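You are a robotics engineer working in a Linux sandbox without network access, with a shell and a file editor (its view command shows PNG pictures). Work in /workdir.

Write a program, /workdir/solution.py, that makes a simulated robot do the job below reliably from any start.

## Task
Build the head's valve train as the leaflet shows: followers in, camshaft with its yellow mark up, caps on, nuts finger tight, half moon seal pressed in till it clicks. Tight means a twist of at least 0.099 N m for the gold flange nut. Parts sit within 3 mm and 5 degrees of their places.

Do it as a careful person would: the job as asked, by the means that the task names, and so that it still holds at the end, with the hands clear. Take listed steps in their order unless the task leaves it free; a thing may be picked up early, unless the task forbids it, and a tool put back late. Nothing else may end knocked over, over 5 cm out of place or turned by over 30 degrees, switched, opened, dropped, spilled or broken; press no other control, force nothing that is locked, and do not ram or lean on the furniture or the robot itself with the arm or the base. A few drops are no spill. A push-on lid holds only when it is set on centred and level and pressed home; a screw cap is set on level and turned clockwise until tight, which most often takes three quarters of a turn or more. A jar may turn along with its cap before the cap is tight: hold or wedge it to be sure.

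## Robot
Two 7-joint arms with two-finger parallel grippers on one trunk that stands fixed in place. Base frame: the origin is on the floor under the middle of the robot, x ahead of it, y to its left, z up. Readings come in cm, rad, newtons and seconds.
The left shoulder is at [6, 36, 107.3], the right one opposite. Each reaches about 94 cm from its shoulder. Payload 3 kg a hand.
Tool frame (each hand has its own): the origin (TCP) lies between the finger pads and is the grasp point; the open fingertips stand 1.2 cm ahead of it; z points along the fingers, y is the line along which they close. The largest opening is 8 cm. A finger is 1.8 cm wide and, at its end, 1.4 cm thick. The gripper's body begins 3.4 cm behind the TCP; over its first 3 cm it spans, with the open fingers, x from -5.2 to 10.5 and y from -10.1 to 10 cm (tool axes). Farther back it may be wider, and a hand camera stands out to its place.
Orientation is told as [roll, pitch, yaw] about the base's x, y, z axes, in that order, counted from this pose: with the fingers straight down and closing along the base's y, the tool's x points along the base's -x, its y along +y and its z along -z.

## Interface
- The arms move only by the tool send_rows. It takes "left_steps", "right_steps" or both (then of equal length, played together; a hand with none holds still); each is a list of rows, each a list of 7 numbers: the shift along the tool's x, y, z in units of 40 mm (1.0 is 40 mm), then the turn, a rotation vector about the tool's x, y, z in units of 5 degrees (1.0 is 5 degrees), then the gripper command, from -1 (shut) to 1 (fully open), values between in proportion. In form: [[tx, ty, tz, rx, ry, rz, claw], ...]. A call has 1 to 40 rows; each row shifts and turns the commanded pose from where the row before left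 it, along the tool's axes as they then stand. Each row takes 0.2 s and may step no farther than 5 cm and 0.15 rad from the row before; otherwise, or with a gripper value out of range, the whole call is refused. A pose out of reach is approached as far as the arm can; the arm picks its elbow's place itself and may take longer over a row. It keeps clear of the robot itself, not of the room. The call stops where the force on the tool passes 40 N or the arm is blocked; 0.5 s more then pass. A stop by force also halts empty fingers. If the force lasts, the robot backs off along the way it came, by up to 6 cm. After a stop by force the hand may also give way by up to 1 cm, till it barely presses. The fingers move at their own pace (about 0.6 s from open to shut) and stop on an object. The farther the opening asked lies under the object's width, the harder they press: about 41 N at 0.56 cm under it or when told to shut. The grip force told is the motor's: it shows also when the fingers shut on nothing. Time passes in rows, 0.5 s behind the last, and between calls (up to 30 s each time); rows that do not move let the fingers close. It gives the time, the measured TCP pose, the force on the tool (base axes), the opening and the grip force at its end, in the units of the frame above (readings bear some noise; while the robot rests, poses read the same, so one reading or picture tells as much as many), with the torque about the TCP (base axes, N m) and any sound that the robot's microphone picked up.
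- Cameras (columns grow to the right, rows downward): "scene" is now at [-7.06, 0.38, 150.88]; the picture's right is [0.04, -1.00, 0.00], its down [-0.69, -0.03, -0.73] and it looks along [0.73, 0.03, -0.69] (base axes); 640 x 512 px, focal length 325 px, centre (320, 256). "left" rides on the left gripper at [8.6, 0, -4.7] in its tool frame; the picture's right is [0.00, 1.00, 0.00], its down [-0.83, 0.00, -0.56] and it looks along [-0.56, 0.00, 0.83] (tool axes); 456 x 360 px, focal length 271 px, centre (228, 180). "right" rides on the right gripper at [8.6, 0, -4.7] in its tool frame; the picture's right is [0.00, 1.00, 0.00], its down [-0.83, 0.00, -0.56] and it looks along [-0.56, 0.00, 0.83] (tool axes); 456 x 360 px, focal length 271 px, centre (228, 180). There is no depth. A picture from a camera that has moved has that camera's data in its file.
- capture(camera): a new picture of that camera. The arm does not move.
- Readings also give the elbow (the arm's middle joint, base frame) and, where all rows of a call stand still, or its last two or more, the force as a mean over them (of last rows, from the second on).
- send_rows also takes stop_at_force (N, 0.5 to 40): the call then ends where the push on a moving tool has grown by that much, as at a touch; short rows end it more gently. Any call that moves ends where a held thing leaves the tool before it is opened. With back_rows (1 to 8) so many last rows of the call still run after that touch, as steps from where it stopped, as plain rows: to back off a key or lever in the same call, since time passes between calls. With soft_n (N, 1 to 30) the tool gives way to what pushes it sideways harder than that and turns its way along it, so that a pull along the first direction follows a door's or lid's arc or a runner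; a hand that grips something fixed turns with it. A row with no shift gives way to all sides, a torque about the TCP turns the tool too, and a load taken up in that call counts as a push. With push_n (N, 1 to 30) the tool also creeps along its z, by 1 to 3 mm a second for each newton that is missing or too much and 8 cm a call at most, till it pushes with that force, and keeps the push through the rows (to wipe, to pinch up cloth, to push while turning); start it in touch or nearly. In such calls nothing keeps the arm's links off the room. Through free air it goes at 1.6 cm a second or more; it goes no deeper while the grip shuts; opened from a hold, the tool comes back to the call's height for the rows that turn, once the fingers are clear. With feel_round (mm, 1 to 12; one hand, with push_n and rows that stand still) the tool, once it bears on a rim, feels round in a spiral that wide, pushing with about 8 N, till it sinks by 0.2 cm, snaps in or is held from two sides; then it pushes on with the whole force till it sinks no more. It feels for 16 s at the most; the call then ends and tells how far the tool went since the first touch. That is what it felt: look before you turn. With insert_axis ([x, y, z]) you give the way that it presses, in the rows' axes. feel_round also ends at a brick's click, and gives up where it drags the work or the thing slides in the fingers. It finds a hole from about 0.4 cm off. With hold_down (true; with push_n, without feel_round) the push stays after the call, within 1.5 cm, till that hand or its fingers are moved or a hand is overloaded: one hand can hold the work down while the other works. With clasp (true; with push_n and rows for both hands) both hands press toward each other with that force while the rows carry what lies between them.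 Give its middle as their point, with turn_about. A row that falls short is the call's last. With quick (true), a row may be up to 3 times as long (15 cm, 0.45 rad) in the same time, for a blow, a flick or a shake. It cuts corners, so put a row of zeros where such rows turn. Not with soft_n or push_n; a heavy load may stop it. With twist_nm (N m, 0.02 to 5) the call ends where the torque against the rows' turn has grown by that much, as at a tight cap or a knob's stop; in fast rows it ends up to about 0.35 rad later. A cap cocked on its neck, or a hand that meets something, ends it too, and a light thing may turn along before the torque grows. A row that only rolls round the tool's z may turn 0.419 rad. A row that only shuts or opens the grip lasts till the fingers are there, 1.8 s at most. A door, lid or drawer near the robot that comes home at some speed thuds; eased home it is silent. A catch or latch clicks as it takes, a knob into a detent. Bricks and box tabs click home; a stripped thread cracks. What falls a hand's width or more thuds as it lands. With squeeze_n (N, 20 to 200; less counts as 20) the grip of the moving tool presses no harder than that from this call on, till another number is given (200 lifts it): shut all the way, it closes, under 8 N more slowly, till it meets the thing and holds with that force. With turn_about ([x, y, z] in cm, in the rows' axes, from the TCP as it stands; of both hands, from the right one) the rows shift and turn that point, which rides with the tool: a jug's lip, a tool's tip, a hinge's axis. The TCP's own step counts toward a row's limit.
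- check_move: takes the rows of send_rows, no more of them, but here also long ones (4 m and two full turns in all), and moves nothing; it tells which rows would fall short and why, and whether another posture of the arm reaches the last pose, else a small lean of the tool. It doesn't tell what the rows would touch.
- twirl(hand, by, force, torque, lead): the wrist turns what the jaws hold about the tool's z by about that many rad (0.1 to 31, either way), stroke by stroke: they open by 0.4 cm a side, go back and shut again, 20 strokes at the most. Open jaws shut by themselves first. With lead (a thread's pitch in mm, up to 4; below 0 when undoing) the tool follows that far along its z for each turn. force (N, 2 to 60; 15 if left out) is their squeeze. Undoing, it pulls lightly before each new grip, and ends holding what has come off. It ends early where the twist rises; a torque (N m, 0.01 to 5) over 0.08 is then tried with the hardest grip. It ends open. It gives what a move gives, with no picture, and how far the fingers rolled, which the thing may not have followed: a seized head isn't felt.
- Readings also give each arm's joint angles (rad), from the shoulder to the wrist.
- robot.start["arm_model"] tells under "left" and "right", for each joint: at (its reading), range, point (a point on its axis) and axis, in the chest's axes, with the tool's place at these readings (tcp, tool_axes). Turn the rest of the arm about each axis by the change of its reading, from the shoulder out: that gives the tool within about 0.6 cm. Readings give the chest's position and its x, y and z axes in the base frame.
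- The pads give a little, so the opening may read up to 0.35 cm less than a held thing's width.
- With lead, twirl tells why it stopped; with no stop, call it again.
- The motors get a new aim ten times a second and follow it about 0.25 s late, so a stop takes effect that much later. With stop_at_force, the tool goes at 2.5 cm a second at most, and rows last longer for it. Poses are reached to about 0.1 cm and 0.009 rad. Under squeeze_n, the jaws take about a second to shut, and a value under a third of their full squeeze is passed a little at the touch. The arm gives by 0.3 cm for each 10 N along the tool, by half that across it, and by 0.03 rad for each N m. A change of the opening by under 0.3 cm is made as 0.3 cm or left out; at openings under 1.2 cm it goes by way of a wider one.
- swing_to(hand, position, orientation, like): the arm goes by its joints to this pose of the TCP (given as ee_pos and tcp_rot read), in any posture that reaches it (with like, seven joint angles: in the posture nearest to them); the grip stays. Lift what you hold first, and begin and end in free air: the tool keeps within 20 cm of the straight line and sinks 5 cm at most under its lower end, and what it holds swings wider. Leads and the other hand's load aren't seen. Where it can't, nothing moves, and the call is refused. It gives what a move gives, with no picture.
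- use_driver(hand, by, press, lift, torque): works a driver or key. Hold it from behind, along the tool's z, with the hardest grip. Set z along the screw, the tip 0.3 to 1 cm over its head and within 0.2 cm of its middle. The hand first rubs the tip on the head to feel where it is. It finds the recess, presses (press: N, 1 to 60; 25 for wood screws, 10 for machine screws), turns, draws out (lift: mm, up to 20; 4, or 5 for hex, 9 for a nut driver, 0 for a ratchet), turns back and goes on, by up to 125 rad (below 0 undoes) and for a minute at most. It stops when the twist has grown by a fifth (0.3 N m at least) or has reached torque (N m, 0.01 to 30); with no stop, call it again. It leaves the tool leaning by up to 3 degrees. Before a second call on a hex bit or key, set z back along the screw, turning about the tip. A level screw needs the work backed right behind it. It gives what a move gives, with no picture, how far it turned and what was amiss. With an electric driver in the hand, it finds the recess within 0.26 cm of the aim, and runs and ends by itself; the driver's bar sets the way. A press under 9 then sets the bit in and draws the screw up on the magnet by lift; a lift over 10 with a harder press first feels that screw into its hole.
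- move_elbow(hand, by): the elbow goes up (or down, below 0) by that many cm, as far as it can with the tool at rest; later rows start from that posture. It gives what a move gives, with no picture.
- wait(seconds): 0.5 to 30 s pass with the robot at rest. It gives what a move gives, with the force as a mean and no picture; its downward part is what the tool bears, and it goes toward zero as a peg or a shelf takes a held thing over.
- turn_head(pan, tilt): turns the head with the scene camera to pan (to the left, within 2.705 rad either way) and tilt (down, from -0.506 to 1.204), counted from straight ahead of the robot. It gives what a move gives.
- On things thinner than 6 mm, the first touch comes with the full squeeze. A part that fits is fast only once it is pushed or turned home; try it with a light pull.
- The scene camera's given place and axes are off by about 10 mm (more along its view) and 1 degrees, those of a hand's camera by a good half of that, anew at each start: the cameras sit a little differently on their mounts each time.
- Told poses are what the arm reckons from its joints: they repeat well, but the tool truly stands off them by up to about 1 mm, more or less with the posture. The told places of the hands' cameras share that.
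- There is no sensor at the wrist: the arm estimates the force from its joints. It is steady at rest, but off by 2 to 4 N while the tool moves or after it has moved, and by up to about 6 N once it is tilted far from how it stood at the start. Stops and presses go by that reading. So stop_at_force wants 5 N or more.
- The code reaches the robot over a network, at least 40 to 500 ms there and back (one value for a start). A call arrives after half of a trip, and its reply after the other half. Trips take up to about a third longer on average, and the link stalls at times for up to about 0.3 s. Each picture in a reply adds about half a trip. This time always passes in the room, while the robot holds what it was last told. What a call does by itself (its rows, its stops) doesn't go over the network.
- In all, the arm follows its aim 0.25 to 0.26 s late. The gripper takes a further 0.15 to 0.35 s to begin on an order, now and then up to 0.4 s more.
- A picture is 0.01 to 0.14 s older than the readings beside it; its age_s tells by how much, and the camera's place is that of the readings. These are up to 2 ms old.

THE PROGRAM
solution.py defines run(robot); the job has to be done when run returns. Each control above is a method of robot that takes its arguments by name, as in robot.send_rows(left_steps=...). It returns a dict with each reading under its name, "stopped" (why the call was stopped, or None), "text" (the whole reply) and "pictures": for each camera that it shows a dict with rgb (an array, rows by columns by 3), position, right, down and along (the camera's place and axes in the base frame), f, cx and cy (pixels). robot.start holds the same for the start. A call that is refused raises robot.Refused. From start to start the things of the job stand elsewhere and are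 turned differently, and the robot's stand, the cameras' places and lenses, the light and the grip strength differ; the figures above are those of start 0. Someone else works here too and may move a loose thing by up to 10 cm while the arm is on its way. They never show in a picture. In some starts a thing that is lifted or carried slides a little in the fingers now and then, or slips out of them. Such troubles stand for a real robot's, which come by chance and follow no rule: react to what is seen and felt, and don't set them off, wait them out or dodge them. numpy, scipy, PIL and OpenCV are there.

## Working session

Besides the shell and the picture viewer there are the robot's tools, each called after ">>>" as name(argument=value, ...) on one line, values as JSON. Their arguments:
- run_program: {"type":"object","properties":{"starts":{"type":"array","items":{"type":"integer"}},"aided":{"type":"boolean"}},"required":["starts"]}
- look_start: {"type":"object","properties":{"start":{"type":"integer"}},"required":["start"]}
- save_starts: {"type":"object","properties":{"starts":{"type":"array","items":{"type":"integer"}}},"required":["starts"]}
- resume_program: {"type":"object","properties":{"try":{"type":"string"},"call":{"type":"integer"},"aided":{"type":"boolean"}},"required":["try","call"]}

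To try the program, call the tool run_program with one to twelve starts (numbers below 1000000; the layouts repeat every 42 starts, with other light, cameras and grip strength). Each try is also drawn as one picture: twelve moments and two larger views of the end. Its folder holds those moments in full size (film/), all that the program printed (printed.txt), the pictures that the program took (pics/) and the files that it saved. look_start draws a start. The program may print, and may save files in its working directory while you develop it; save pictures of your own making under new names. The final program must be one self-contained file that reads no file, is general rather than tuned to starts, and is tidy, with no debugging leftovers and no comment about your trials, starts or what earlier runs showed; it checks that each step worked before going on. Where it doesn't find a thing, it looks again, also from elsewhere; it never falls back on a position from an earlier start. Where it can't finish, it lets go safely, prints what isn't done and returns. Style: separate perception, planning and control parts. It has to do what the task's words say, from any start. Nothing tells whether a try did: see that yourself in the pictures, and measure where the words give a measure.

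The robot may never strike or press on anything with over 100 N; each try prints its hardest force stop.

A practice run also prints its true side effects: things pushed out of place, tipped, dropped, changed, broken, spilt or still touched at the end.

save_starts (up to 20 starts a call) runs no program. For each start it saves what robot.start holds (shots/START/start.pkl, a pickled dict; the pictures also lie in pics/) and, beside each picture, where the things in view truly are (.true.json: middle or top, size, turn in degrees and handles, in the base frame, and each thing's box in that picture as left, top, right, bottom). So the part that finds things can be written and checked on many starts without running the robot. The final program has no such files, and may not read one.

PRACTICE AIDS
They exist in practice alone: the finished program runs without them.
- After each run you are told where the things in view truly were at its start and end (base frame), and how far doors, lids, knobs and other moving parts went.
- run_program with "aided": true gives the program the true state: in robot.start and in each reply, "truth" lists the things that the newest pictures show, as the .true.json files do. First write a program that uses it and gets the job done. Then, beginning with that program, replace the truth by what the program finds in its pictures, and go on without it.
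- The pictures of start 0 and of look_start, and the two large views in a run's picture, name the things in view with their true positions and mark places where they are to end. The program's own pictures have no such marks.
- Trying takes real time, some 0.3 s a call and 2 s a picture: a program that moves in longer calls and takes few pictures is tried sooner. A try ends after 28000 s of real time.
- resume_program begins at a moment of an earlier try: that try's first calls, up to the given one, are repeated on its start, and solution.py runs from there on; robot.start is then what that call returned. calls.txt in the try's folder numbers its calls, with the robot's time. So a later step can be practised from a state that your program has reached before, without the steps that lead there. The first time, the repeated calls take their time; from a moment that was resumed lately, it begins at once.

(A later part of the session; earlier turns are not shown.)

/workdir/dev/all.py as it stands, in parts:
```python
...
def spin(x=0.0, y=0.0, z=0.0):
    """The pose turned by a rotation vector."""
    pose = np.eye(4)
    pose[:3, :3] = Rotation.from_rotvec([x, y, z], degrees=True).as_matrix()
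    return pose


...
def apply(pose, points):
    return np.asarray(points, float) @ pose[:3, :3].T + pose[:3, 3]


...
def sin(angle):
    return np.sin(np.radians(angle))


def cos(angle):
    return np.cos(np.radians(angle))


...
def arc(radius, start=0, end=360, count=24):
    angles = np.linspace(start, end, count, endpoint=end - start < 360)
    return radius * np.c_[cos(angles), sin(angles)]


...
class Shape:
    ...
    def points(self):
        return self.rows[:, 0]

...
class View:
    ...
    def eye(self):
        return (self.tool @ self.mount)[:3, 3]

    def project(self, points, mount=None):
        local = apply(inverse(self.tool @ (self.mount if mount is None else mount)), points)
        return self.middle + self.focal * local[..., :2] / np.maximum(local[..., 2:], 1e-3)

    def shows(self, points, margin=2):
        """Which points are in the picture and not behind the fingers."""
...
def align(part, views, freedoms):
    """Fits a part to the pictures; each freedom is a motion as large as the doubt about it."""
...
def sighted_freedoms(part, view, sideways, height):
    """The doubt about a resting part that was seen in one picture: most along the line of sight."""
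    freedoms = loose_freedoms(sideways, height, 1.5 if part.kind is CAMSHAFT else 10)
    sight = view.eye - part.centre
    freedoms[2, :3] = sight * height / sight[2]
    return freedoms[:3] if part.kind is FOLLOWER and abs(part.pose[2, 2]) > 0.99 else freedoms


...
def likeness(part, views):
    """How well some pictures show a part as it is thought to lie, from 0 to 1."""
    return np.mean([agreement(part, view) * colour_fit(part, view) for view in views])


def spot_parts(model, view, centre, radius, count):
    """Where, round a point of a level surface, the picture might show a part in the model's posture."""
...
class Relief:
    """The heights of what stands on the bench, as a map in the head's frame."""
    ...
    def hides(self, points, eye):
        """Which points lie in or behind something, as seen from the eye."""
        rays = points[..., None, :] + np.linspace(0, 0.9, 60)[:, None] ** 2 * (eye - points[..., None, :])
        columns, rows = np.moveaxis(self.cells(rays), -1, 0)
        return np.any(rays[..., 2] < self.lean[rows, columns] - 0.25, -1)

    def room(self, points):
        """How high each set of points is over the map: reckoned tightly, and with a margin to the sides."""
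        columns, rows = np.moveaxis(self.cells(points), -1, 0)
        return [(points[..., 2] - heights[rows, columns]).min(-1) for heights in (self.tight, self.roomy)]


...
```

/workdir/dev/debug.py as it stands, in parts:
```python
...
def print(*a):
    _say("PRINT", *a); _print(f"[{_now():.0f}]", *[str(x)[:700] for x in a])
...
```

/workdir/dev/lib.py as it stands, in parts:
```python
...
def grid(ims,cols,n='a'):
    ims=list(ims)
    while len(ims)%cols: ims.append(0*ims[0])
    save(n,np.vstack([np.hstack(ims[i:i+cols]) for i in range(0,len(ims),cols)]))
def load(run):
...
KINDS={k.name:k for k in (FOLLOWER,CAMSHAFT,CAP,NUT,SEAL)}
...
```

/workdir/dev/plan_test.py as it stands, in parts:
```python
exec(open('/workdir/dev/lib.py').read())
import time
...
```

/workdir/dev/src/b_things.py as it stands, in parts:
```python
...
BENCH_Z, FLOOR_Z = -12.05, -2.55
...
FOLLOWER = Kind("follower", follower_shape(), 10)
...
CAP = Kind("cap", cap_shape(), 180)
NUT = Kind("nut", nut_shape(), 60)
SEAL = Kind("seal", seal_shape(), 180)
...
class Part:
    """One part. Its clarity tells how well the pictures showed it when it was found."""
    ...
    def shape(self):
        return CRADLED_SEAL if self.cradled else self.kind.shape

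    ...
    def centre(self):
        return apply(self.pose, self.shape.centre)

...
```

>>> run_program(starts=[0,1,7,14,16,21], aided=true)

```text
start 0: the program ran to its end; ended at 588 s after 238 calls; force stops 0; side effects: none; picture: runs/030_start0/film.png
truly, at the start (base frame, cm): cam follower middle [65.1, 27.5, 74.3], turned -95.0 degrees; cam follower middle [64.6, 21.3, 74.3], turned -95.0 degrees; cam follower middle [71.1, 26.9, 74.3], turned -95.0 degrees; cam follower middle [70.5, 20.8, 74.3], turned -95.0 degrees; cam follower middle [77.1, 26.4, 74.3], turned -95.0 degrees; cam follower middle [76.5, 20.2, 74.3], turned -95.0 degrees; new camshaft middle [64.5, -1.0, 76.2], turned -90.0 degrees; cam cap middle [70.5, -27.6, 73.8], turned -2.0 degrees; cam cap middle [75.1, -27.8, 73.8], turned -2.0 degrees; cam cap middle [79.7, -27.9, 73.8], turned -2.0 degrees; gold flange nut middle [61.4, -22.9, 73.3], turned -92.0 degrees; gold flange nut middle [61.3, -27.4, 73.3], turned -92.0 degrees; gold flange nut middle [61.2, -31.9, 73.3], turned -92.0 degrees; gold flange nut middle [66.0, -23.0, 73.3], turned -92.0 degrees; gold flange nut middle [65.9, -27.5, 73.3], turned -92.0 degrees; gold flange nut middle [65.8, -32.0, 73.3], turned -92.0 degrees
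truly, at the end (base frame, cm): cam follower middle [63.1, 16.1, 73.5], turned -49.0 degrees; cam follower middle [64.6, 21.3, 74.3], turned -96.0 degrees; cam follower middle [81.3, 1.8, 82.8], turned -133.0 degrees; cam follower middle [70.5, 20.8, 74.3], turned -95.0 degrees; cam follower middle [77.1, 26.4, 74.3], turned -95.0 degrees; cam follower middle [76.5, 20.2, 74.3], turned -95.0 degrees; new camshaft middle [64.5, -1.0, 76.2], turned -90.0 degrees; cam cap middle [71.8, -20.7, 73.7], turned -128.0 degrees; cam cap middle [76.2, -24.8, 73.8], turned -17.0 degrees; cam cap middle [72.5, -26.0, 74.8], turned -47.0 degrees; half moon seal middle [86.3, -28.2, 73.8], turned -93.0 degrees; black boot middle [62.3, -49.5, 74.6], turned -90.0 degrees
[234] trouble no way to bring a follower to its place
[283] trouble no way to bring a follower to its place
[588] not done: 6 x follower
[588] not done: 1 x camshaft
[588] not done: 3 x cap
[588] not done: 6 x nut
[588] not done: 1 x seal

start 1: the program ran to its end; ended at 674 s after 251 calls; force stops 0; side effects: cam follower on the floor; picture: runs/030_start1/film.png
truly, at the start (base frame, cm): cam follower middle [62.9, 28.1, 74.3], turned -95.0 degrees; cam follower middle [62.4, 21.9, 74.3], turned -95.0 degrees; cam follower middle [68.8, 27.6, 74.3], turned -95.0 degrees; cam follower middle [68.3, 21.4, 74.3], turned -95.0 degrees; cam follower middle [74.8, 27.1, 74.3], turned -95.0 degrees; cam follower middle [74.3, 20.9, 74.3], turned -95.0 degrees; new camshaft middle [64.8, -0.2, 76.2], turned -88.0 degrees; cam cap middle [69.8, -27.8, 73.8], turned 3.0 degrees; cam cap middle [74.4, -27.5, 73.8], turned 3.0 degrees; cam cap middle [79.0, -27.2, 73.8], turned 3.0 degrees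; gold flange nut middle [60.3, -23.8, 73.3], turned -87.0 degrees; gold flange nut middle [60.6, -28.3, 73.3], turned -87.0 degrees; gold flange nut middle [60.9, -32.8, 73.3], turned -87.0 degrees; gold flange nut middle [64.9, -23.6, 73.3], turned -87.0 degrees; gold flange nut middle [65.2, -28.1, 73.3], turned -87.0 degrees; gold flange nut middle [65.5, -32.6, 73.3], turned -87.0 degrees
truly, at the end (base frame, cm): 
[674] not done: 6 x follower
[674] not done: 1 x camshaft
[674] not done: 3 x cap
[674] not done: 6 x nut
[674] not done: 1 x seal

start 7: the program ran to its end; ended at 559 s after 219 calls; force stops 0; side effects: cam follower on the floor; cam follower was dropped, not set down; cam follower was dropped, not set down; cam follower was dropped, not set down; cam follower was dropped, not set down; picture: runs/030_start7/film.png
truly, at the start (base frame, cm): cam follower middle [64.3, 35.8, 74.3], turned -86.0 degrees; cam follower middle [64.7, 29.6, 74.3], turned -86.0 degrees; cam follower middle [70.3, 36.2, 74.3], turned -86.0 degrees; cam follower middle [70.7, 30.0, 74.3], turned -86.0 degrees; cam follower middle [76.3, 36.6, 74.3], turned -86.0 degrees; cam follower middle [76.7, 30.4, 74.3], turned -86.0 degrees; new camshaft middle [64.1, 7.4, 76.2], turned -87.0 degrees; cam cap middle [68.9, -17.1, 73.8], turned -1.0 degrees; cam cap middle [73.5, -17.2, 73.8], turned -1.0 degrees; cam cap middle [78.1, -17.2, 73.8], turned -1.0 degrees; gold flange nut middle [59.8, -12.5, 73.3], turned -91.0 degrees; gold flange nut middle [59.7, -17.0, 73.3], turned -91.0 degrees; gold flange nut middle [59.7, -21.5, 73.3], turned -91.0 degrees; gold flange nut middle [64.4, -12.6, 73.3], turned -91.0 degrees; gold flange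 nut middle [64.3, -17.1, 73.3], turned -91.0 degrees; gold flange nut middle [64.3, -21.6, 73.3], turned -91.0 degrees
truly, at the end (base frame, cm): 
[355] trouble no way to bring a follower to its place
[466] trouble no way to bring a cap to its place
[466] trouble no way to bring a cap to its place
[559] not done: 6 x follower
[559] not done: 1 x camshaft
[559] not done: 3 x cap
[559] not done: 6 x nut
[559] not done: 1 x seal

start 14: the program ran to its end; ended at 662 s after 228 calls; force stops 0; side effects: cam follower was dropped, not set down; cam follower was dropped, not set down; cam follower was dropped, not set down; cam follower was dropped, not set down; cam follower was dropped, not set down; picture: runs/030_start14/film.png
truly, at the start (base frame, cm): cam follower middle [72.2, 17.0, 74.3], turned -103.0 degrees; cam follower middle [70.8, 11.0, 74.3], turned -103.0 degrees; cam follower middle [78.0, 15.7, 74.3], turned -103.0 degrees; cam follower middle [76.6, 9.6, 74.3], turned -103.0 degrees; cam follower middle [83.9, 14.3, 74.3], turned -103.0 degrees; cam follower middle [82.5, 8.3, 74.3], turned -103.0 degrees; new camshaft middle [61.7, -12.8, 76.2], turned -91.0 degrees; cam cap middle [71.5, -36.8, 73.8], turned 0.0 degrees; cam cap middle [76.1, -36.8, 73.8], turned 0.0 degrees; cam cap middle [80.7, -36.9, 73.8], turned 0.0 degrees; gold flange nut middle [62.3, -32.2, 73.3], turned -90.0 degrees; gold flange nut middle [62.3, -36.7, 73.3], turned -90.0 degrees; gold flange nut middle [62.2, -41.2, 73.3], turned -90.0 degrees; gold flange nut middle [66.9, -32.3, 73.3], turned -90.0 degrees; gold flange nut middle [66.9, -36.8, 73.3], turned -90.0 degrees; gold flange nut middle [66.8, -41.3, 73.3], turned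 -90.0 degrees
truly, at the end (base frame, cm): cam follower middle [72.3, 17.1, 74.3], turned -103.0 degrees; cam follower middle [66.1, 5.9, 73.5], turned -178.0 degrees; cam follower middle [66.1, 10.4, 73.3], turned -122.0 degrees; cam follower middle [77.5, 10.2, 74.8], turned -76.0 degrees; cam follower middle [77.3, 6.4, 74.8], turned 7.0 degrees; cam follower middle [82.5, 8.3, 74.3], turned -103.0 degrees; new camshaft middle [61.7, -12.8, 76.2], turned -91.0 degrees; cam cap middle [77.7, -35.8, 73.8], turned -2.0 degrees; cam cap middle [76.0, -37.1, 73.8], turned 0.0 degrees; cam cap middle [80.7, -36.9, 73.8], turned -1.0 degrees; gold flange nut middle [66.9, -32.3, 73.3], turned -90.0 degrees; gold flange nut middle [68.9, -34.4, 73.3], turned -99.0 degrees; gold flange nut middle [66.8, -41.2, 73.3], turned -91.0 degrees; black boot middle [62.3, -59.5, 74.6], turned -90.0 degrees; black boot middle [62.3, -55.7, 74.6], turned -90.0 degrees; black boot middle [62.3, -51.9, 74.6], turned -90.0 degrees
[425] trouble no way to bring a follower to its place
[611] trouble no way to bring a cap to its place
[611] trouble no way to bring a cap to its place
[662] not done: 6 x follower
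[662] not done: 1 x camshaft
[662] not done: 3 x cap
[662] not done: 6 x nut
[662] not done: 1 x seal

start 16: the program ran to its end; ended at 610 s after 249 calls; force stops 0; side effects: none; picture: runs/030_start16/film.png
truly, at the start (base frame, cm): cam follower middle [57.7, -10.5, 74.3], turned -78.0 degrees; cam follower middle [59.0, -16.6, 74.3], turned -78.0 degrees; cam follower middle [63.6, -9.3, 74.3], turned -78.0 degrees; cam follower middle [64.9, -15.3, 74.3], turned -78.0 degrees; cam follower middle [69.5, -8.0, 74.3], turned -78.0 degrees; cam follower middle [70.7, -14.1, 74.3], turned -78.0 degrees; new camshaft middle [49.5, -37.4, 76.2], turned -95.0 degrees; cam cap middle [56.5, -61.8, 73.8], turned -1.0 degrees; cam cap middle [61.1, -61.8, 73.8], turned -1.0 degrees; cam cap middle [65.7, -61.9, 73.8], turned -1.0 degrees; gold flange nut middle [47.4, -57.1, 73.3], turned -91.0 degrees; gold flange nut middle [47.3, -61.6, 73.3], turned -91.0 degrees; gold flange nut middle [47.2, -66.1, 73.3], turned -91.0 degrees; gold flange nut middle [52.0, -57.2, 73.3], turned -91.0 degrees; gold flange nut middle [51.9, -61.7, 73.3], turned -91.0 degrees; gold flange nut middle [51.8, -66.2, 73.3], turned -91.0 degrees
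truly, at the end (base frame, cm): cam follower middle [67.8, -12.4, 74.9], turned 19.0 degrees; cam follower middle [59.0, -16.5, 74.3], turned -78.0 degrees; cam follower middle [63.5, -9.3, 74.3], turned -78.0 degrees; cam follower middle [47.8, -10.2, 73.3], turned -102.0 degrees; cam follower middle [69.4, -8.0, 74.3], turned -78.0 degrees; cam follower middle [70.8, -14.1, 74.3], turned -79.0 degrees; new camshaft middle [49.5, -37.4, 76.2], turned -95.0 degrees; cam cap middle [52.6, -61.8, 73.8], turned -180.0 degrees; cam cap middle [61.1, -61.8, 73.8], turned -1.0 degrees; cam cap middle [65.9, -61.8, 73.8], turned -1.0 degrees; gold flange nut middle [66.9, -45.6, 87.3], turned 31.0 degrees; gold flange nut middle [52.0, -57.2, 73.3], turned -91.0 degrees; half moon seal middle [50.7, -16.3, 72.8], turned 0.0 degrees; red ignition lead middle [62.6, -72.1, 73.8]; blue ignition lead middle [62.6, -75.8, 73.8]; blue ignition lead middle [62.6, -79.6, 73.8]
[356] trouble no way to bring a follower to its place
[570] trouble no way to bring a cap to its place
[610] not done: 6 x follower
[610] not done: 1 x camshaft
[610] not done: 3 x cap
[610] not done: 6 x nut
[610] not done: 1 x seal

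start 21: the program ran to its end; ended at 648 s after 268 calls; force stops 0; side effects: cam follower on the floor; half moon is still touched; cam follower was dropped, not set down; cam follower was dropped, not set down; cam follower was dropped, not set down; cam follower was dropped, not set down; picture: runs/030_start21/film.png
truly, at the start (base frame, cm): cam follower middle [62.8, 26.4, 74.3], turned -89.0 degrees; cam follower middle [63.0, 20.2, 74.3], turned -89.0 degrees; cam follower middle [68.8, 26.5, 74.3], turned -89.0 degrees; cam follower middle [69.0, 20.4, 74.3], turned -89.0 degrees; cam follower middle [74.8, 26.7, 74.3], turned -89.0 degrees; cam follower middle [75.0, 20.5, 74.3], turned -89.0 degrees; new camshaft middle [63.6, -1.4, 76.2], turned -82.0 degrees; cam cap middle [74.1, -26.3, 73.8], turned 2.0 degrees; cam cap middle [78.7, -26.1, 73.8], turned 2.0 degrees; cam cap middle [83.3, -26.0, 73.8], turned 2.0 degrees; gold flange nut middle [64.8, -22.1, 73.3], turned -88.0 degrees; gold flange nut middle [64.9, -26.6, 73.3], turned -88.0 degrees; gold flange nut middle [65.1, -31.1, 73.3], turned -88.0 degrees; gold flange nut middle [69.4, -22.0, 73.3], turned -88.0 degrees; gold flange nut middle [69.5, -26.5, 73.3], turned -88.0 degrees; gold flange nut middle [69.7, -30.9, 73.3], turned -88.0 degrees
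truly, at the end (base frame, cm): cam follower middle [80.5, -10.1, 1.5], turned 159.0 degrees; cam follower middle [79.5, -3.7, 81.0], turned -45.0 degrees; cam follower middle [71.2, 23.6, 74.7], turned -90.0 degrees; cam follower middle [79.6, 2.0, 82.3], turned -113.0 degrees; cam follower middle [79.5, 11.3, 81.0], turned 135.0 degrees; cam follower middle [73.7, -18.2, 73.5], turned 165.0 degrees; new camshaft middle [63.6, -1.4, 76.2], turned -82.0 degrees; cam cap middle [79.5, -1.0, 85.1], turned -90.0 degrees; cam cap middle [77.5, -13.7, 82.2], turned -80.0 degrees; cam cap middle [83.3, -25.9, 73.8], turned 2.0 degrees; gold flange nut middle [64.8, -22.1, 73.3], turned -88.0 degrees; gold flange nut middle [71.0, -22.2, 73.3], turned -108.0 degrees; gold flange nut middle [74.6, -11.3, 82.0], turned 4.0 degrees; gold flange nut middle [69.4, -22.0, 73.3], turned -88.0 degrees; gold flange nut middle [70.6, -24.5, 73.3], turned -80.0 degrees; gold flange nut middle [69.7, -31.0, 73.3], turned -86.0 degrees
[648] not done: 6 x follower
[648] not done: 1 x camshaft
[648] not done: 3 x cap
[648] not done: 6 x nut
[648] not done: 1 x seal
```

```bash
cd /workdir; for d in runs/030*; do echo $d; grep -h "DROP\|RACK" $d/log.txt | sed -E 's/ +/ /g; s/\[ /[/g' | cut -c1-150; done; cat runs/029_start3/printed.txt | head -20; ls runs/030_start0 | head
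```

```text
runs/030_start0
[174.2] DROP follower from [-8.92 21.77 -9.7 ] at [-8.96 21.75 0.67] -> [-8.96 21.82 -9.77] yaw -95.0 tilt 0 views 20
[201.9] DROP follower from [-14.88 22.34 -9.72] at [-14.92 22.33 2.47] -> [-14.85 22.33 -9.77] yaw -96.0 tilt 0 views 23
[228.3] DROP follower from [-8.34 27.97 -9.67] at [0.01 6.8 7.87] -> [1.79 2.79 -1.27] yaw -133.0 tilt 0 views 26
[264.3] DROP follower from [-14.32 28.52 -9.66] at [-20.3 17.56 -4.47] -> [-16.37 17.14 -10.57] yaw -49.0 tilt 90 views 31
[323.9] DROP nut from [-13.47 -22.04 -10.66] at [-13.42 -21.92 6.45] -> [-13.53 -21.72 -10.8 ] yaw -91.0 tilt 0 views 36
[347.9] DROP nut from [-13.59 -26.46 -10.71] at [-6.4 -17.87 6.42] -> [-9.32 -16.53 -11.6 ] yaw 96.0 tilt 180 views 39
[386.4] DROP nut from [-13.73 -30.92 -10.69] at [-13.78 -30.93 4.34] -> [-13.85 -30.92 -10.8 ] yaw -91.0 tilt 0 views 44
[411.2] DROP nut from [-18.33 -30.81 -10.7 ] at [-9.01 -21.33 6.37] -> [-9.83 -21.93 -10.7 ] yaw -60.0 tilt 90 views 47
[450.2] DROP cap from [-9.03 -26.65 -10.15] at [-3.32 -14.34 7.41] -> [-7.73 -19.74 -10.4 ] yaw -129.0 tilt 162 views 52
[499.6] DROP cap from [-4.43 -26.83 -10.08] at [-2.94 -22.79 7.1 ] -> [-3.34 -23.85 -10.3 ] yaw -17.0 tilt 0 views 57
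[534.5] DROP cap from [0.18 -26.98 -10.1 ] at [1.28 -13.85 7.52] -> [-7.04 -25.04 -9.3 ] yaw -47.0 tilt 26 views 60
[582.1] DROP seal from [6.63 -27.08 -10.21] at [6.69 -27.14 4.99] -> [6.76 -27.27 -10.3 ] yaw -93.0 tilt 5 views 65
runs/030_start1
[189.3] DROP follower from [-17.09 22.96 -9.68] at [-6.88 8.92 7.01] -> [-10.85 16.14 -10.57] yaw -39.0 tilt 90 views 21
[239.9] DROP follower from [-11.12 22.41 -9.72] at [-0.03 6.92 7.11] -> [0.14 2.81 -1.55] yaw -139.0 tilt 42 views 26
[280.9] DROP follower from [-16.63 29.08 -9.68] at [-21. 17.29 -6.98] -> [-70.55 22.85 -82.55] yaw 179.0 tilt 90 views 31
[308.8] DROP follower from [-10.62 28.57 -9.68] at [-10.7 28.61 1.05] -> [-10.74 28.72 -9.75] yaw -95.0 tilt 0 views 34
[344.0] DROP follower from [-5.14 21.93 -9.69] at [-18.02 17.84 -1.7 ] -> [-13.35 18.12 -10.75] yaw -38.0 tilt 0 views 37
[360.4] RACK left 3.0 wrist [-8.85 28. 14.73] model [-9.86 25.36 14.38] left [-0.5 -0.86 -0.1 ]
[362.4] RACK left 3.0 wrist [-8.84 27.98 13.42] model [-9.85 25.33 13.04] left [-0.5 -0.86 -0.1 ]
[364.9] RACK left 3.0 wrist [-8.84 27.98 13.42] model [-9.84 25.33 13.05] left [-0.5 -0.86 -0.1 ]
[378.6] DROP follower from [-4.59 28.1 -9.71] at [-19.94 -17.08 0.6 ] -> unseen
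[410.9] DROP nut from [-19.26 -22.83 -10.78] at [-4.4 -4.56 6.29] -> unseen
[464.6] DROP nut from [-18.65 -31.75 -10.66] at [-14.02 -27.56 6.37] -> unseen
[516.3] DROP nut from [-14.59 -22.51 -10.56] at [2.5 9.63 6.35] -> unseen
[559.6] DROP cap from [-9.75 -26.76 -10.15] at [-0.63 -11.31 7.13] -> unseen
[598.0] DROP cap from [-5.15 -26.56 -10.07] at [-1.66 -17.01 7.18] -> unseen
[631.6] DROP cap from [-0.56 -26.29 -10.1 ] at [0.86 -15.68 7.59] -> unseen
[666.8] DROP seal from [5.91 -25.82 -10.24] at [-19.95 -16.86 -1.77] -> unseen
runs/030_start14
[181.1] DROP follower from [-8.65 21.98 -9.74] at [-2.04 14.8 5.47] -> [-4.35 17.29 -9.7 ] yaw -104.0 tilt 20 views 20
[248.8] DROP follower from [-7.33 28.04 -9.74] at [-7.3 28.01 5.34] -> [-7.13 28.09 -9.8 ] yaw -103.0 tilt 0 views 25
[271.5] RACK left 1.5 wrist [-9.43 30.08 15.37] model [-9.79 29.05 15.43] left [-0.39 -0.92 -0. ]
[273.2] RACK left 1.4 wrist [-9.44 30.13 13.34] model [-9.8 29.08 13.32] left [-0.39 -0.92 -0. ]
[275.1] RACK left 1.4 wrist [-9.45 30.14 11.95] model [-9.86 29.05 11.86] left [-0.39 -0.92 -0. ]
[277.0] RACK left 1.5 wrist [-9.54 30.07 11.84] model [-9.84 29.09 11.89] left [-0.39 -0.92 0. ]
[278.9] RACK left 1.4 wrist [-9.43 30.22 13.53] model [-9.8 29.09 13.46] left [-0.39 -0.92 0. ]
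[289.1] DROP follower from [-1.4 26.68 -9.65] at [-17.41 21.85 13.32] -> [-13.34 21.41 -10.8 ] yaw -122.0 tilt 0 views 28
[335.3] DROP follower from [-2.81 20.6 -9.72] at [-2.78 20.55 11.55] -> [-1.78 21.31 -9.26] yaw -79.0 tilt 71 views 31
[377.5] RACK left 0.1 wrist [-6.03 30.16 14.18] model [-6.23 29.44 14.19] left [-0.33 -0.94 0.06]
[417.6] DROP follower from [4.44 25.34 -9.7 ] at [1.64 16.25 5.6 ] -> [-2.18 17.41 -9.26] yaw 7.0 tilt 104 views 36
[453.9] DROP nut from [-12.62 -30.21 -10.69] at [-12.65 -30.28 -0.98] -> [-12.66 -30.19 -10.76] yaw -91.0 tilt 0 views 41
[485.2] DROP nut from [-12.59 -25.8 -10.6 ] at [-8.42 -21.04 6.26] -> [-10.56 -23.39 -10.76] yaw -99.0 tilt 0 views 44
[520.0] DROP nut from [-17.18 -25.75 -10.64] at [2.33 -0.05 6.35] -> [-0.17 -1.98 -3.86] yaw 60.0 tilt 0 views 47
[569.5] DROP nut from [-17.24 -30.25 -10.62] at [-2.43 9.72 5.84] -> [-0.17 12.52 -3.86] yaw 8.0 tilt 0 views 52
[610.6] DROP cap from [-8.02 -25.79 -10.11] at [-1.57 -9.37 7.09] -> [-1.76 -24.79 -10.26] yaw -2.0 tilt 0 views 57
[648.5] DROP seal from [7.7 -25.9 -10.3] at [-5.38 10.49 6.71] -> [-0.17 6.52 -2.86] yaw -34.0 tilt 64 views 60
runs/030_start16
[186.4] DROP follower from [-6.81 25.52 -9.65] at [-0. 12.27 5.61] -> [3.29 23.71 -9.22] yaw 19.0 tilt 90 views 22
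[229.7] RACK right 2.5 wrist [-8.54 24.53 15.85] model [-8.6 24.58 15.85] left [-0.45 0.89 -0.08]
[231.1] RACK right 2.6 wrist [-8.59 24.45 13.79] model [-8.67 24.54 13.74] left [-0.46 0.89 -0.08]
[232.7] RACK right 2.6 wrist [-8.59 24.54 12.42] model [-8.65 24.54 12.38] left [-0.46 0.89 -0.08]
[234.4] RACK right 2.6 wrist [-8.58 24.54 12.33] model [-8.61 24.52 12.32] left [-0.46 0.89 -0.07]
[236.0] RACK right 2.6 wrist [-8.63 24.52 13.91] model [-8.68 24.55 13.93] left [-0.46 0.89 -0.07]
[246.2] DROP follower from [-0.93 26.73 -9.58] at [-0.93 26.73 4.86] -> [-1.12 26.8 -9.82] yaw -78.0 tilt 0 views 27
[258.6] RACK right 0.6 wrist [-2.1 22.14 15.1 ] model [-1.75 20.29 14.61] left [-0.07 0.96 0.25]
[263.2] RACK right 0.9 wrist [-2.19 21.95 15.39] model [-1.8 20.03 14.92] left [-0.07 0.96 0.25]
[264.7] RACK right 0.7 wrist [-2.19 22.03 13.38] model [-1.82 20.08 12.89] left [-0.06 0.97 0.26]
[266.3] RACK right 0.5 wrist [-2.32 22.18 11.85] model [-2.03 20.32 11.36] left [-0.06 0.97 0.25]
[267.9] RACK right 0.5 wrist [-2.32 22.18 11.85] model [-2.02 20.31 11.36] left [-0.06 0.97 0.25]
[269.5] RACK right 0.6 wrist [-2.35 22.07 13.41] model [-2.01 20.25 12.95] left [-0.07 0.97 0.25]
[287.5] DROP follower from [4.95 27.86 -9.61] at [4.89 27.9 6.92] -> [4.88 27.98 -9.76] yaw -78.0 tilt 0 views 30
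[298.8] RACK left 0.5 wrist [-5.88 29.74 14.79] model [-6.64 28.94 14.89] left [-0.71 -0.7 0.1 ]
[305.6] RACK left 0.4 wrist [-5.9 29.78 14.38] model [-6.6 29.02 14.56] left [-0.71 -0.7 0.1 ]
[307.0] RACK left 0.5 wrist [-5.98 29.69 12.33] model [-6.65 28.94 12.44] left [-0.71 -0.7 0.1 ]
[308.6] RACK left 0.6 wrist [-5.98 29.66 10.94] model [-6.66 28.92 11.04] left [-0.7 -0.7 0.11]
[310.7] RACK left 0.7 wrist [-5.98 29.56 11.03] model [-6.63 28.85 11.08] left [-0.71 -0.7 0.1 ]
[312.3] RACK left 0.6 wrist [-5.97 29.65 12.59] model [-6.68 28.87 12.67] left [-0.71 -0.7 0.1 ]
[322.2] DROP follower from [0.17 20.67 -9.68] at [-14.23 25.7 9.63] -> [-16.72 25.74 -10.76] yaw -102.0 tilt 0 views 33
[334.1] RACK left 0.5 wrist [-10.49 32.79 12.92] model [-11.25 31.94 13.3 ] left [-0.66 -0.67 0.34]
[340.7] RACK left 0.2 wrist [-10.27 32.91 12.26] model [-11.13 31.92 12.65] left [-0.67 -0.66 0.33]
[342.1] RACK left 0.3 wrist [-10.38 32.89 10.11] model [-11.2 31.93 10.62] left [-0.66 -0.67 0.34]
[343.8] RACK left 0.4 wrist [-10.48 32.85 8.72] model [-11.23 31.9 9.21] left [-0.66 -0.67 0.34]
[345.4] RACK left 0.3 wrist [-10.34 32.9 8.74] model [-11.14 31.96 9.18] left [-0.65 -0.67 0.35]
[347.0] RACK left 0.2 wrist [-10.27 32.97 10.26] model [-11.02 32.04 10.73] left [-0.66 -0.67 0.35]
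[347.9] RACK left 0.2 wrist [-10.32 33.08 10.52] model [-11.09 32.11 11.01] left [-0.66 -0.67 0.35]
[349.4] RACK left 0.2 wrist [-10.29 33.05 14.48] model [-11.04 32.17 14.96] left [-0.67 -0.66 0.34]
[350.4] RACK left 0.2 wrist [-10.38 33.15 15.11] model [-11.11 32.27 15.61] left [-0.67 -0.66 0.35]
[355.5] DROP follower from [-5.55 19.41 -9.71] at [-5.6 19.49 -6.78] -> [-5.5 19.46 -9.76] yaw -78.0 tilt 0 views 36
[391.0] DROP nut from [-12.6 -30.19 -10.67] at [2.4 9.6 5.96] -> [2.33 9.71 3.18] yaw -32.0 tilt 0 views 39
[423.4] DROP nut from [-17.21 -30.17 -10.68] at [-5.18 -11.4 6.29] -> [-20.92 -9.85 -11.62] yaw 20.0 tilt 180 views 44
[460.3] DROP nut from [-12.57 -25.78 -10.66] at [2.39 9.55 7.02] -> [0.43 6.6 -3.72] yaw -87.0 tilt 90 views 49
[463.3] RACK right 2.9 wrist [4.27 24. 25.44] model [3.65 25.23 24.67] left [-0.47 0.78 -0.4 ]
[497.8] DROP nut from [-17.19 -25.71 -10.67] at [2.38 -9.49 6.07] -> [2.38 -9.49 3.18] yaw 31.0 tilt 0 views 54
[535.9] DROP cap from [1.18 -25.98 -10.05] at [1.2 -26. 8.01] -> [1.42 -25.69 -10.32] yaw -1.0 tilt 0 views 59
[562.3] DROP cap from [-8. -25.83 -10.07] at [-8.08 -25.84 8.16] -> [-11.88 -25.73 -10.32] yaw -180.0 tilt 180 views 62
[603.2] DROP seal from [7.77 -26. -10.28] at [-13.7 19.76 -6.3 ] -> [-13.9 19.77 -11.32] yaw 0.0 tilt 0 views 67
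runs/030_start21
[172.8] DROP follower from [-16.58 21.2 -9.69] at [0.07 -2.75 2.48] -> [0.01 -2.69 -3.07] yaw -45.0 tilt 0 views 20
[222.2] DROP follower from [-10.5 21.37 -9.76] at [-1.37 6.17 7.64] -> [0.08 3.09 -1.87] yaw -113.0 tilt 137 views 25
[262.5] DROP follower from [-16.62 27.44 -9.74] at [-20.61 -21.75 -0.36] -> [0.97 -9.01 -82.67] yaw 159.0 tilt 90 views 30
[290.4] DROP follower from [-10.61 27.55 -9.69] at [-6.98 22.23 7.11] -> [-8.3 24.7 -9.47] yaw -90.0 tilt 0 views 33
[325.7] DROP follower from [-4.63 27.69 -9.64] at [-0.06 12.32 12.33] -> [-0.01 12.39 -3.17] yaw 135.0 tilt 180 views 36
[365.6] DROP follower from [-4.48 21.5 -9.72] at [-16.11 -15.62 5.88] -> [-5.84 -17.1 -10.67] yaw 165.0 tilt 90 views 41
[411.4] DROP nut from [-14.54 -25.65 -10.65] at [-6.57 -19.33 6.09] -> [-8.48 -21.2 -10.77] yaw -108.0 tilt 0 views 46
[437.2] DROP nut from [-9.78 -29.97 -10.71] at [-9.79 -29.96 6.12] -> [-9.77 -30. -10.77] yaw -86.0 tilt 0 views 49
[461.9] DROP nut from [-14.36 -30.11 -10.66] at [-1.26 -7.55 6.5 ] -> [-3.58 -11. -2.07] yaw 60.0 tilt 180 views 52
[499.3] DROP nut from [-9.95 -25.47 -10.61] at [-7.98 -21.45 6.41] -> [-8.98 -23.5 -10.77] yaw -80.0 tilt 0 views 57
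[525.1] DROP cap from [-0.77 -25.11 -10.15] at [1.52 -11.36 7.55] -> [-1.98 -12.69 -1.87] yaw -80.0 tilt 23 views 60
[567.6] DROP cap from [-5.35 -25.32 -10.14] at [0.02 -0.05 7.5 ] -> [0.01 0.01 1.03] yaw -90.0 tilt 0 views 65
[607.7] DROP cap from [3.85 -24.99 -10.14] at [3.92 -23.62 7.64] -> [3.83 -24.89 -10.27] yaw 2.0 tilt 0 views 70
[641.4] DROP seal from [10.31 -24.7 -10.3 ] at [-20.47 -20.91 -2.44] -> [-66.89 -9.54 -78.57] yaw -90.0 tilt 14 views 73
runs/030_start7
[209.7] DROP follower from [-9.08 27.26 -9.65] at [-0.06 -2.76 5.55] -> [-0.29 -2.78 -1.78] yaw 43.0 tilt 133 views 23
[251.9] DROP follower from [-8.71 21.02 -9.7 ] at [-3.75 12.43 7.11] -> [-9.62 16.76 -10.78] yaw 34.0 tilt 180 views 28
[289.6] DROP follower from [-15.05 26.87 -9.64] at [-6.13 13.51 7.18] -> unseen
[325.7] DROP follower from [-3.13 27.58 -9.61] at [0.01 12.32 14.19] -> unseen
[355.0] DROP follower from [-14.69 20.7 -9.66] at [-14.61 20.73 7.13] -> unseen
[382.4] DROP nut from [-19.86 -25.99 -10.66] at [-19.88 -26.02 0.77] -> [-19.87 -25.91 -10.78] yaw -87.0 tilt 0 views 42
[439.2] DROP nut from [-19.81 -21.47 -10.66] at [-10.99 -10.08 6.12] -> [-15.27 -26.02 -10.78] yaw -91.0 tilt 0 views 47
[466.3] DROP nut from [-19.93 -30.44 -10.62] at [-6.69 -10.87 6.23] -> unseen
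[504.7] DROP cap from [-10.55 -26.18 -10.05] at [-10.57 -26.14 2.08] -> unseen
[551.8] DROP seal from [5.11 -26.29 -10.2 ] at [-20.28 16.43 -8.24] -> unseen
[217] the part left the fingers
[247] something is in the way at the follower
[264] something is in the way at the follower
[461] the part left the fingers
[2083] no way to bring a seal to its place
[2083] no way to bring a seal to its place
[2083] no way to bring a seal to its place
[2083] no way to bring a seal to its place
[2083] no way to bring a seal to its place
[2083] no way to bring a seal to its place
[2083] no way to bring a seal to its place
[2083] no way to bring a seal to its place
[2083] no way to bring a seal to its place
[2083] no way to bring a seal to its place
[2083] no way to bring a seal to its place
[2083] no way to bring a seal to its place
[2083] stopped: gave up on a seal
[2107] not done: 1 x seal
calls.txt
film
film.png
log.pkl
log.txt
pics
printed.txt
solution.py
v0.png
v1.png
```

```bash
cd /workdir; cat > dev/drops.py <<'E'
exec(open('/workdir/dev/lib.py').read())
import re
def drops(runs='030'):
    out=[]
    for f in sorted(glob.glob(f'/workdir/runs/{runs}*/log.txt')):
        L=load(f.split('/')[-2]); T=open(f).read()
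        for m in re.finditer(r'DROP (\w+) from \[(.*?)\] at \[(.*?)\] -> \[(.*?)\] yaw (\S+) tilt (\S+) views (\d+)',T):
            c=np.array(m[4].split(),float); n=int(m[7]); tilt=float(m[6])
            if c[2]<-14: continue
            close=tilt>8 or c[2]>-8
            out.append(dict(L=L,run=f.split('start')[1].split('/')[0],kind=KINDS[m[1]],at=np.array(m[3].split(),float),c=c,yaw=float(m[5]),tilt=tilt,n=n,close=close))
    return out
def crop(v,c,r,size=160,text=''):
    u=v.project(c); h=r*v.focal/np.linalg.norm(v.eye-c); k=size/2/h
    im=cv2.warpAffine(v.rgb,np.array([[k,0,size/2-k*u[0]],[0,k,size/2-k*u[1]]]),(size,size),flags=cv2.INTER_CUBIC)
    im=(255*(np.clip(im,0,255)/255)**.7).astype(np.uint8); cv2.putText(im,text,(2,12),0,.42,(0,255,0),1); return im
E
cat > /tmp/t.py <<'E'
exec(open('/workdir/dev/drops.py').read())
D=drops(); ims=[]
for i,d in enumerate(D):
    if d['close']:
        r={FOLLOWER:3,CAP:4.5,NUT:1.8,SEAL:3}[d['kind']]
        for k in range(3): ims.append(crop(d['L']['V'][d['n']+k],d['c'],r,130,f"{i} t{d['tilt']:.0f}" if k==0 else ''))
grid(ims,12); print(len(D),len(ims)//3)
E
python /tmp/t.py
```

```text
55 29
```

View /workdir/view/a.png

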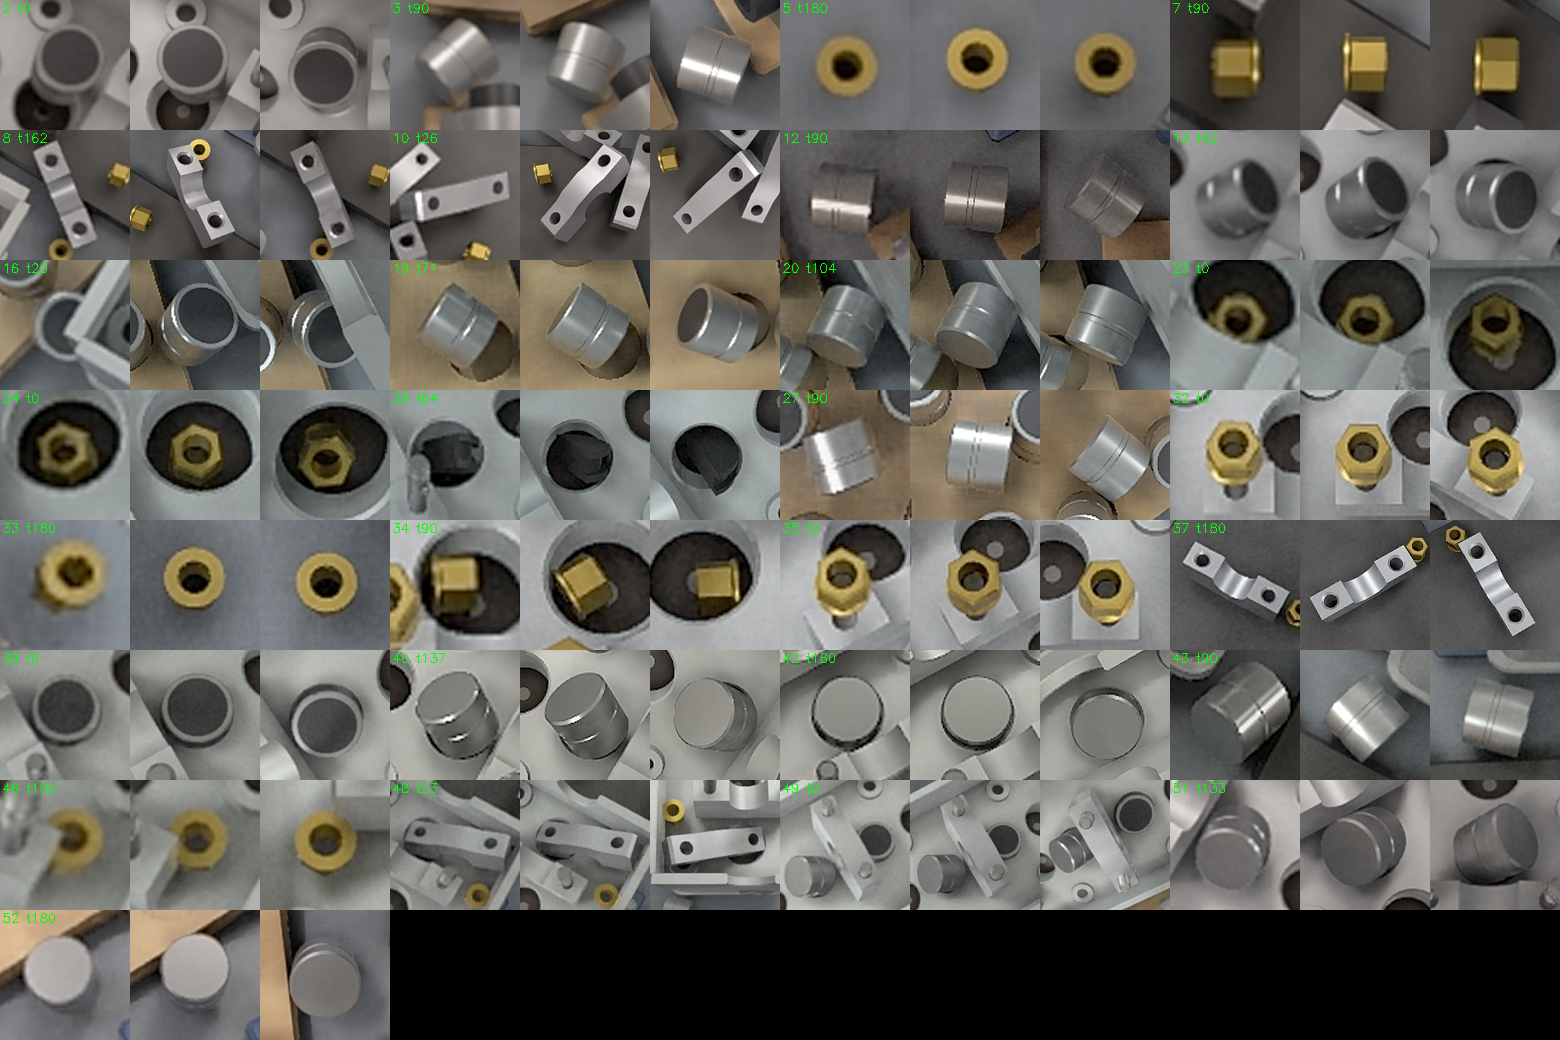

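```bash
cd /workdir; cat > /tmp/t.py <<'E'
exec(open('/workdir/dev/drops.py').read())
import time
D=drops()
TILTS={FOLLOWER:(0,35,65,90,115,145,180),NUT:(0,90,180),CAP:(0,90,180),SEAL:(0,90,180)}
sel=[int(a) for a in sys.argv[1:]]
for i,d in enumerate(D):
    if not d['close'] or i%2!=sel[0]: continue
    v=d['L']['V'][d['n']]; k=d['kind']; t0=time.time()
    if not v.shows(d['c'],8): print(i,'out of view'); continue
    known=[Part(KINDS[n],p,fitted=f) for n,p,f in v.rec['parts']]; rel=Relief(known,v.rec['rest'])
    found=[]
    for level in (BENCH_Z+0.6,FLOOR_Z):
        axis=apply(v.tool@v.mount,[0,-sin(8),cos(8)])-v.eye; centre=v.eye+axis*(level-v.eye[2])/axis[2]
        for tilt in TILTS[k]:
            for p in spot_parts(Part(k,spin(x=tilt)),v,centre,0.67*(v.eye[2]-level),10):
                inner=apply(p.pose,p.shape.centre+0.7*(p.shape.points[::5]-p.shape.centre))
                if rel.hides(inner+[0,0,.7],v.eye).mean()>0.5 or rel.room(np.c_[arc(1)+p.centre[:2],np.full(24,p.foot)][None])[0][0]>2.5: continue
                p=align(p,[v],sighted_freedoms(p,v,0.3,1.0)); p.clarity=likeness(p,[v]); p.t=tilt
                inner=apply(p.pose,p.shape.centre+0.7*(p.shape.points[::5]-p.shape.centre)); p.h=rel.hides(inner,v.eye).mean()
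                found.append(p)
    found.sort(key=lambda p:-p.clarity)
    hit=lambda p:np.linalg.norm(v.project(p.centre)-v.project(d['c']))<v.focal/np.linalg.norm(v.eye-d['c'])*0.9
    T=[p for p in found if hit(p)]; F=[p for p in found if not hit(p) and p.h<0.3]
    print(i,k.name,f"t{d['tilt']:.0f} z{d['c'][2]:.1f} | true",[f"{p.clarity:.2f} t{p.t} dz{p.centre[2]-d['c'][2]:.1f} h{p.h:.1f}" for p in T[:2]],'| false',[f"{p.clarity:.2f} t{p.t} ({p.centre[0]:.0f},{p.centre[1]:.0f},{p.centre[2]:.0f})" for p in F[:3]],f"{time.time()-t0:.0f}s",flush=True)
E
(python /tmp/t.py 0 > /tmp/a.txt & python /tmp/t.py 1 > /tmp/b.txt; wait); sort -n /tmp/a.txt /tmp/b.txt | tr -d "'"
```

```text
2 follower t0 z-1.3 | true [0.54 t0 dz0.3 h0.0, 0.50 t35 dz0.5 h0.0] | false [0.48 t35 (-0,7,-2), 0.47 t65 (-4,13,0), 0.43 t145 (0,7,-2)] 22s
3 follower t90 z-10.6 | true [] | false [0.37 t35 (-10,22,-8), 0.24 t65 (-9,12,-9), 0.19 t90 (-22,24,-9)] 13s
5 nut t180 z-11.6 | true [0.64 t180 dz1.2 h0.0, 0.52 t0 dz1.1 h0.0] | false [0.46 t0 (-18,-22,-10), 0.24 t90 (-18,-22,-10), 0.21 t90 (-18,-26,-9)] 3s
7 nut t90 z-10.7 | true [0.34 t90 dz0.9 h0.0, 0.25 t180 dz-1.9 h0.5] | false [0.68 t180 (-10,-16,-10), 0.60 t0 (-10,-16,-10), 0.51 t0 (-18,-22,-10)] 3s
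8 cap t162 z-10.4 | true [0.54 t0 dz1.1 h0.0, 0.33 t180 dz1.6 h0.0] | false [0.33 t0 (-7,-14,-1), 0.32 t0 (3,-7,-1), 0.32 t0 (-5,-22,-11)] 18s
10 cap t26 z-9.3 | true [] | false [0.35 t0 (-2,-12,-1), 0.33 t0 (-3,-7,-1), 0.33 t0 (3,-7,-1)] 19s
12 follower t90 z-10.6 | true [] | false [0.38 t90 (-4,14,-1), 0.37 t65 (0,12,-2), 0.36 t115 (-4,13,1)] 21s
13 follower t42 z-1.6 | true [0.46 t35 dz-0.3 h0.1, 0.36 t180 dz1.6 h0.0] | false [0.48 t35 (-0,7,-2), 0.43 t65 (0,12,-2), 0.40 t35 (-1,-6,-1)] 20s
16 follower t20 z-9.7 | true [] | false [0.46 t35 (-0,13,-2), 0.42 t65 (4,13,-1), 0.41 t35 (-1,3,0)] 22s
19 follower t71 z-9.3 | true [0.36 t90 dz-1.5 h0.0, 0.31 t65 dz-1.1 h0.0] | false [0.40 t115 (3,35,-11), 0.38 t65 (3,35,-10), 0.37 t145 (-7,27,-8)] 18s
20 follower t104 z-9.3 | true [] | false [0.34 t115 (7,35,-11), 0.31 t0 (-1,14,-0), 0.30 t65 (-0,12,-2)] 19s
23 nut t0 z-3.9 | true [0.14 t90 dz0.9 h0.6, 0.00 t0 dz0.7 h0.8] | false [] 3s
24 nut t0 z-3.9 | true [0.38 t0 dz0.6 h1.0, 0.28 t180 dz2.7 h0.0] | false [] 3s
26 seal t64 z-2.9 | true [0.30 t90 dz1.2 h0.1] | false [0.30 t90 (-2,13,-1), 0.26 t0 (-2,16,-0), 0.25 t180 (4,14,-0)] 9s
27 follower t90 z-9.2 | true [] | false [0.44 t35 (-0,12,-2), 0.44 t0 (-0,13,-2), 0.39 t35 (6,21,-8)] 20s
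32 nut t0 z3.2 | true [0.30 t180 dz-6.1 h0.6, 0.26 t0 dz-4.6 h0.4] | false [] 3s
33 nut t180 z-11.6 | true [0.38 t180 dz1.4 h0.0, 0.29 t0 dz0.4 h0.0] | false [0.19 t0 (-14,-18,-3), 0.18 t90 (-12,-21,-10), 0.15 t90 (-16,-16,-3)] 4s
34 nut t90 z-3.7 | true [0.34 t90 dz2.1 h0.0, 0.22 t0 dz1.1 h0.7] | false [] 2s
35 nut t0 z3.2 | true [0.31 t0 dz-4.5 h0.4, 0.31 t180 dz-6.7 h1.0] | false [0.38 t180 (-20,-10,-10), 0.18 t90 (1,6,-2), 0.00 t90 (-11,-19,-10)] 4s
37 cap t180 z-10.3 | true [0.52 t0 dz0.4 h0.0, 0.44 t180 dz0.7 h0.0] | false [0.58 t0 (-1,-23,-10), 0.54 t0 (-1,-28,-10), 0.35 t0 (-3,-31,-10)] 9s
39 follower t0 z-3.1 | true [0.49 t0 dz0.2 h0.4, 0.41 t35 dz0.7 h0.2] | false [0.48 t35 (-0,7,-2), 0.45 t0 (-1,3,-2), 0.44 t65 (-0,-7,-0)] 21s
40 follower t137 z-1.9 | true [0.38 t145 dz0.9 h0.0, 0.37 t90 dz1.9 h0.0] | false [0.44 t35 (-0,7,-2), 0.40 t145 (0,7,-2), 0.39 t65 (-4,13,0)] 22s
42 follower t180 z-3.2 | true [0.40 t180 dz2.2 h0.0, 0.39 t145 dz2.8 h0.0] | false [0.49 t90 (-4,14,-1), 0.45 t0 (-1,7,-1), 0.39 t35 (-0,7,0)] 21s
43 follower t90 z-10.7 | true [0.19 t145 dz1.4 h0.0, 0.15 t180 dz2.1 h0.0] | false [0.33 t90 (-16,-29,-10), 0.33 t115 (-16,-29,-9), 0.31 t90 (-16,-21,-11)] 18s
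46 nut t180 z-2.1 | true [0.34 t180 dz1.2 h0.1, 0.25 t0 dz0.9 h0.1] | false [0.41 t0 (-14,-21,-10), 0.40 t0 (-10,-25,-10), 0.38 t0 (-10,-29,-10)] 3s
48 cap t23 z-1.9 | true [0.49 t0 dz-0.9 h0.4] | false [0.31 t0 (-2,-6,-1), 0.31 t0 (-5,-2,-1), 0.29 t0 (-2,-3,-1)] 16s
49 cap t0 z1.0 | true [] | false [0.31 t0 (-2,5,-0), 0.29 t90 (-1,4,-1), 0.29 t0 (-2,5,-0)] 19s
51 follower t133 z-1.8 | true [0.33 t145 dz1.6 h0.0, 0.27 t180 dz1.0 h0.0] | false [0.45 t0 (-1,-7,-2), 0.43 t35 (-0,-6,-2), 0.42 t145 (0,-7,-2)] 21s
52 follower t180 z-10.8 | true [0.46 t180 dz-0.7 h0.2, 0.39 t145 dz-0.2 h0.0] | false [0.46 t35 (0,3,-2), 0.46 t90 (-7,16,-9), 0.46 t65 (-0,12,-0)] 21s
```

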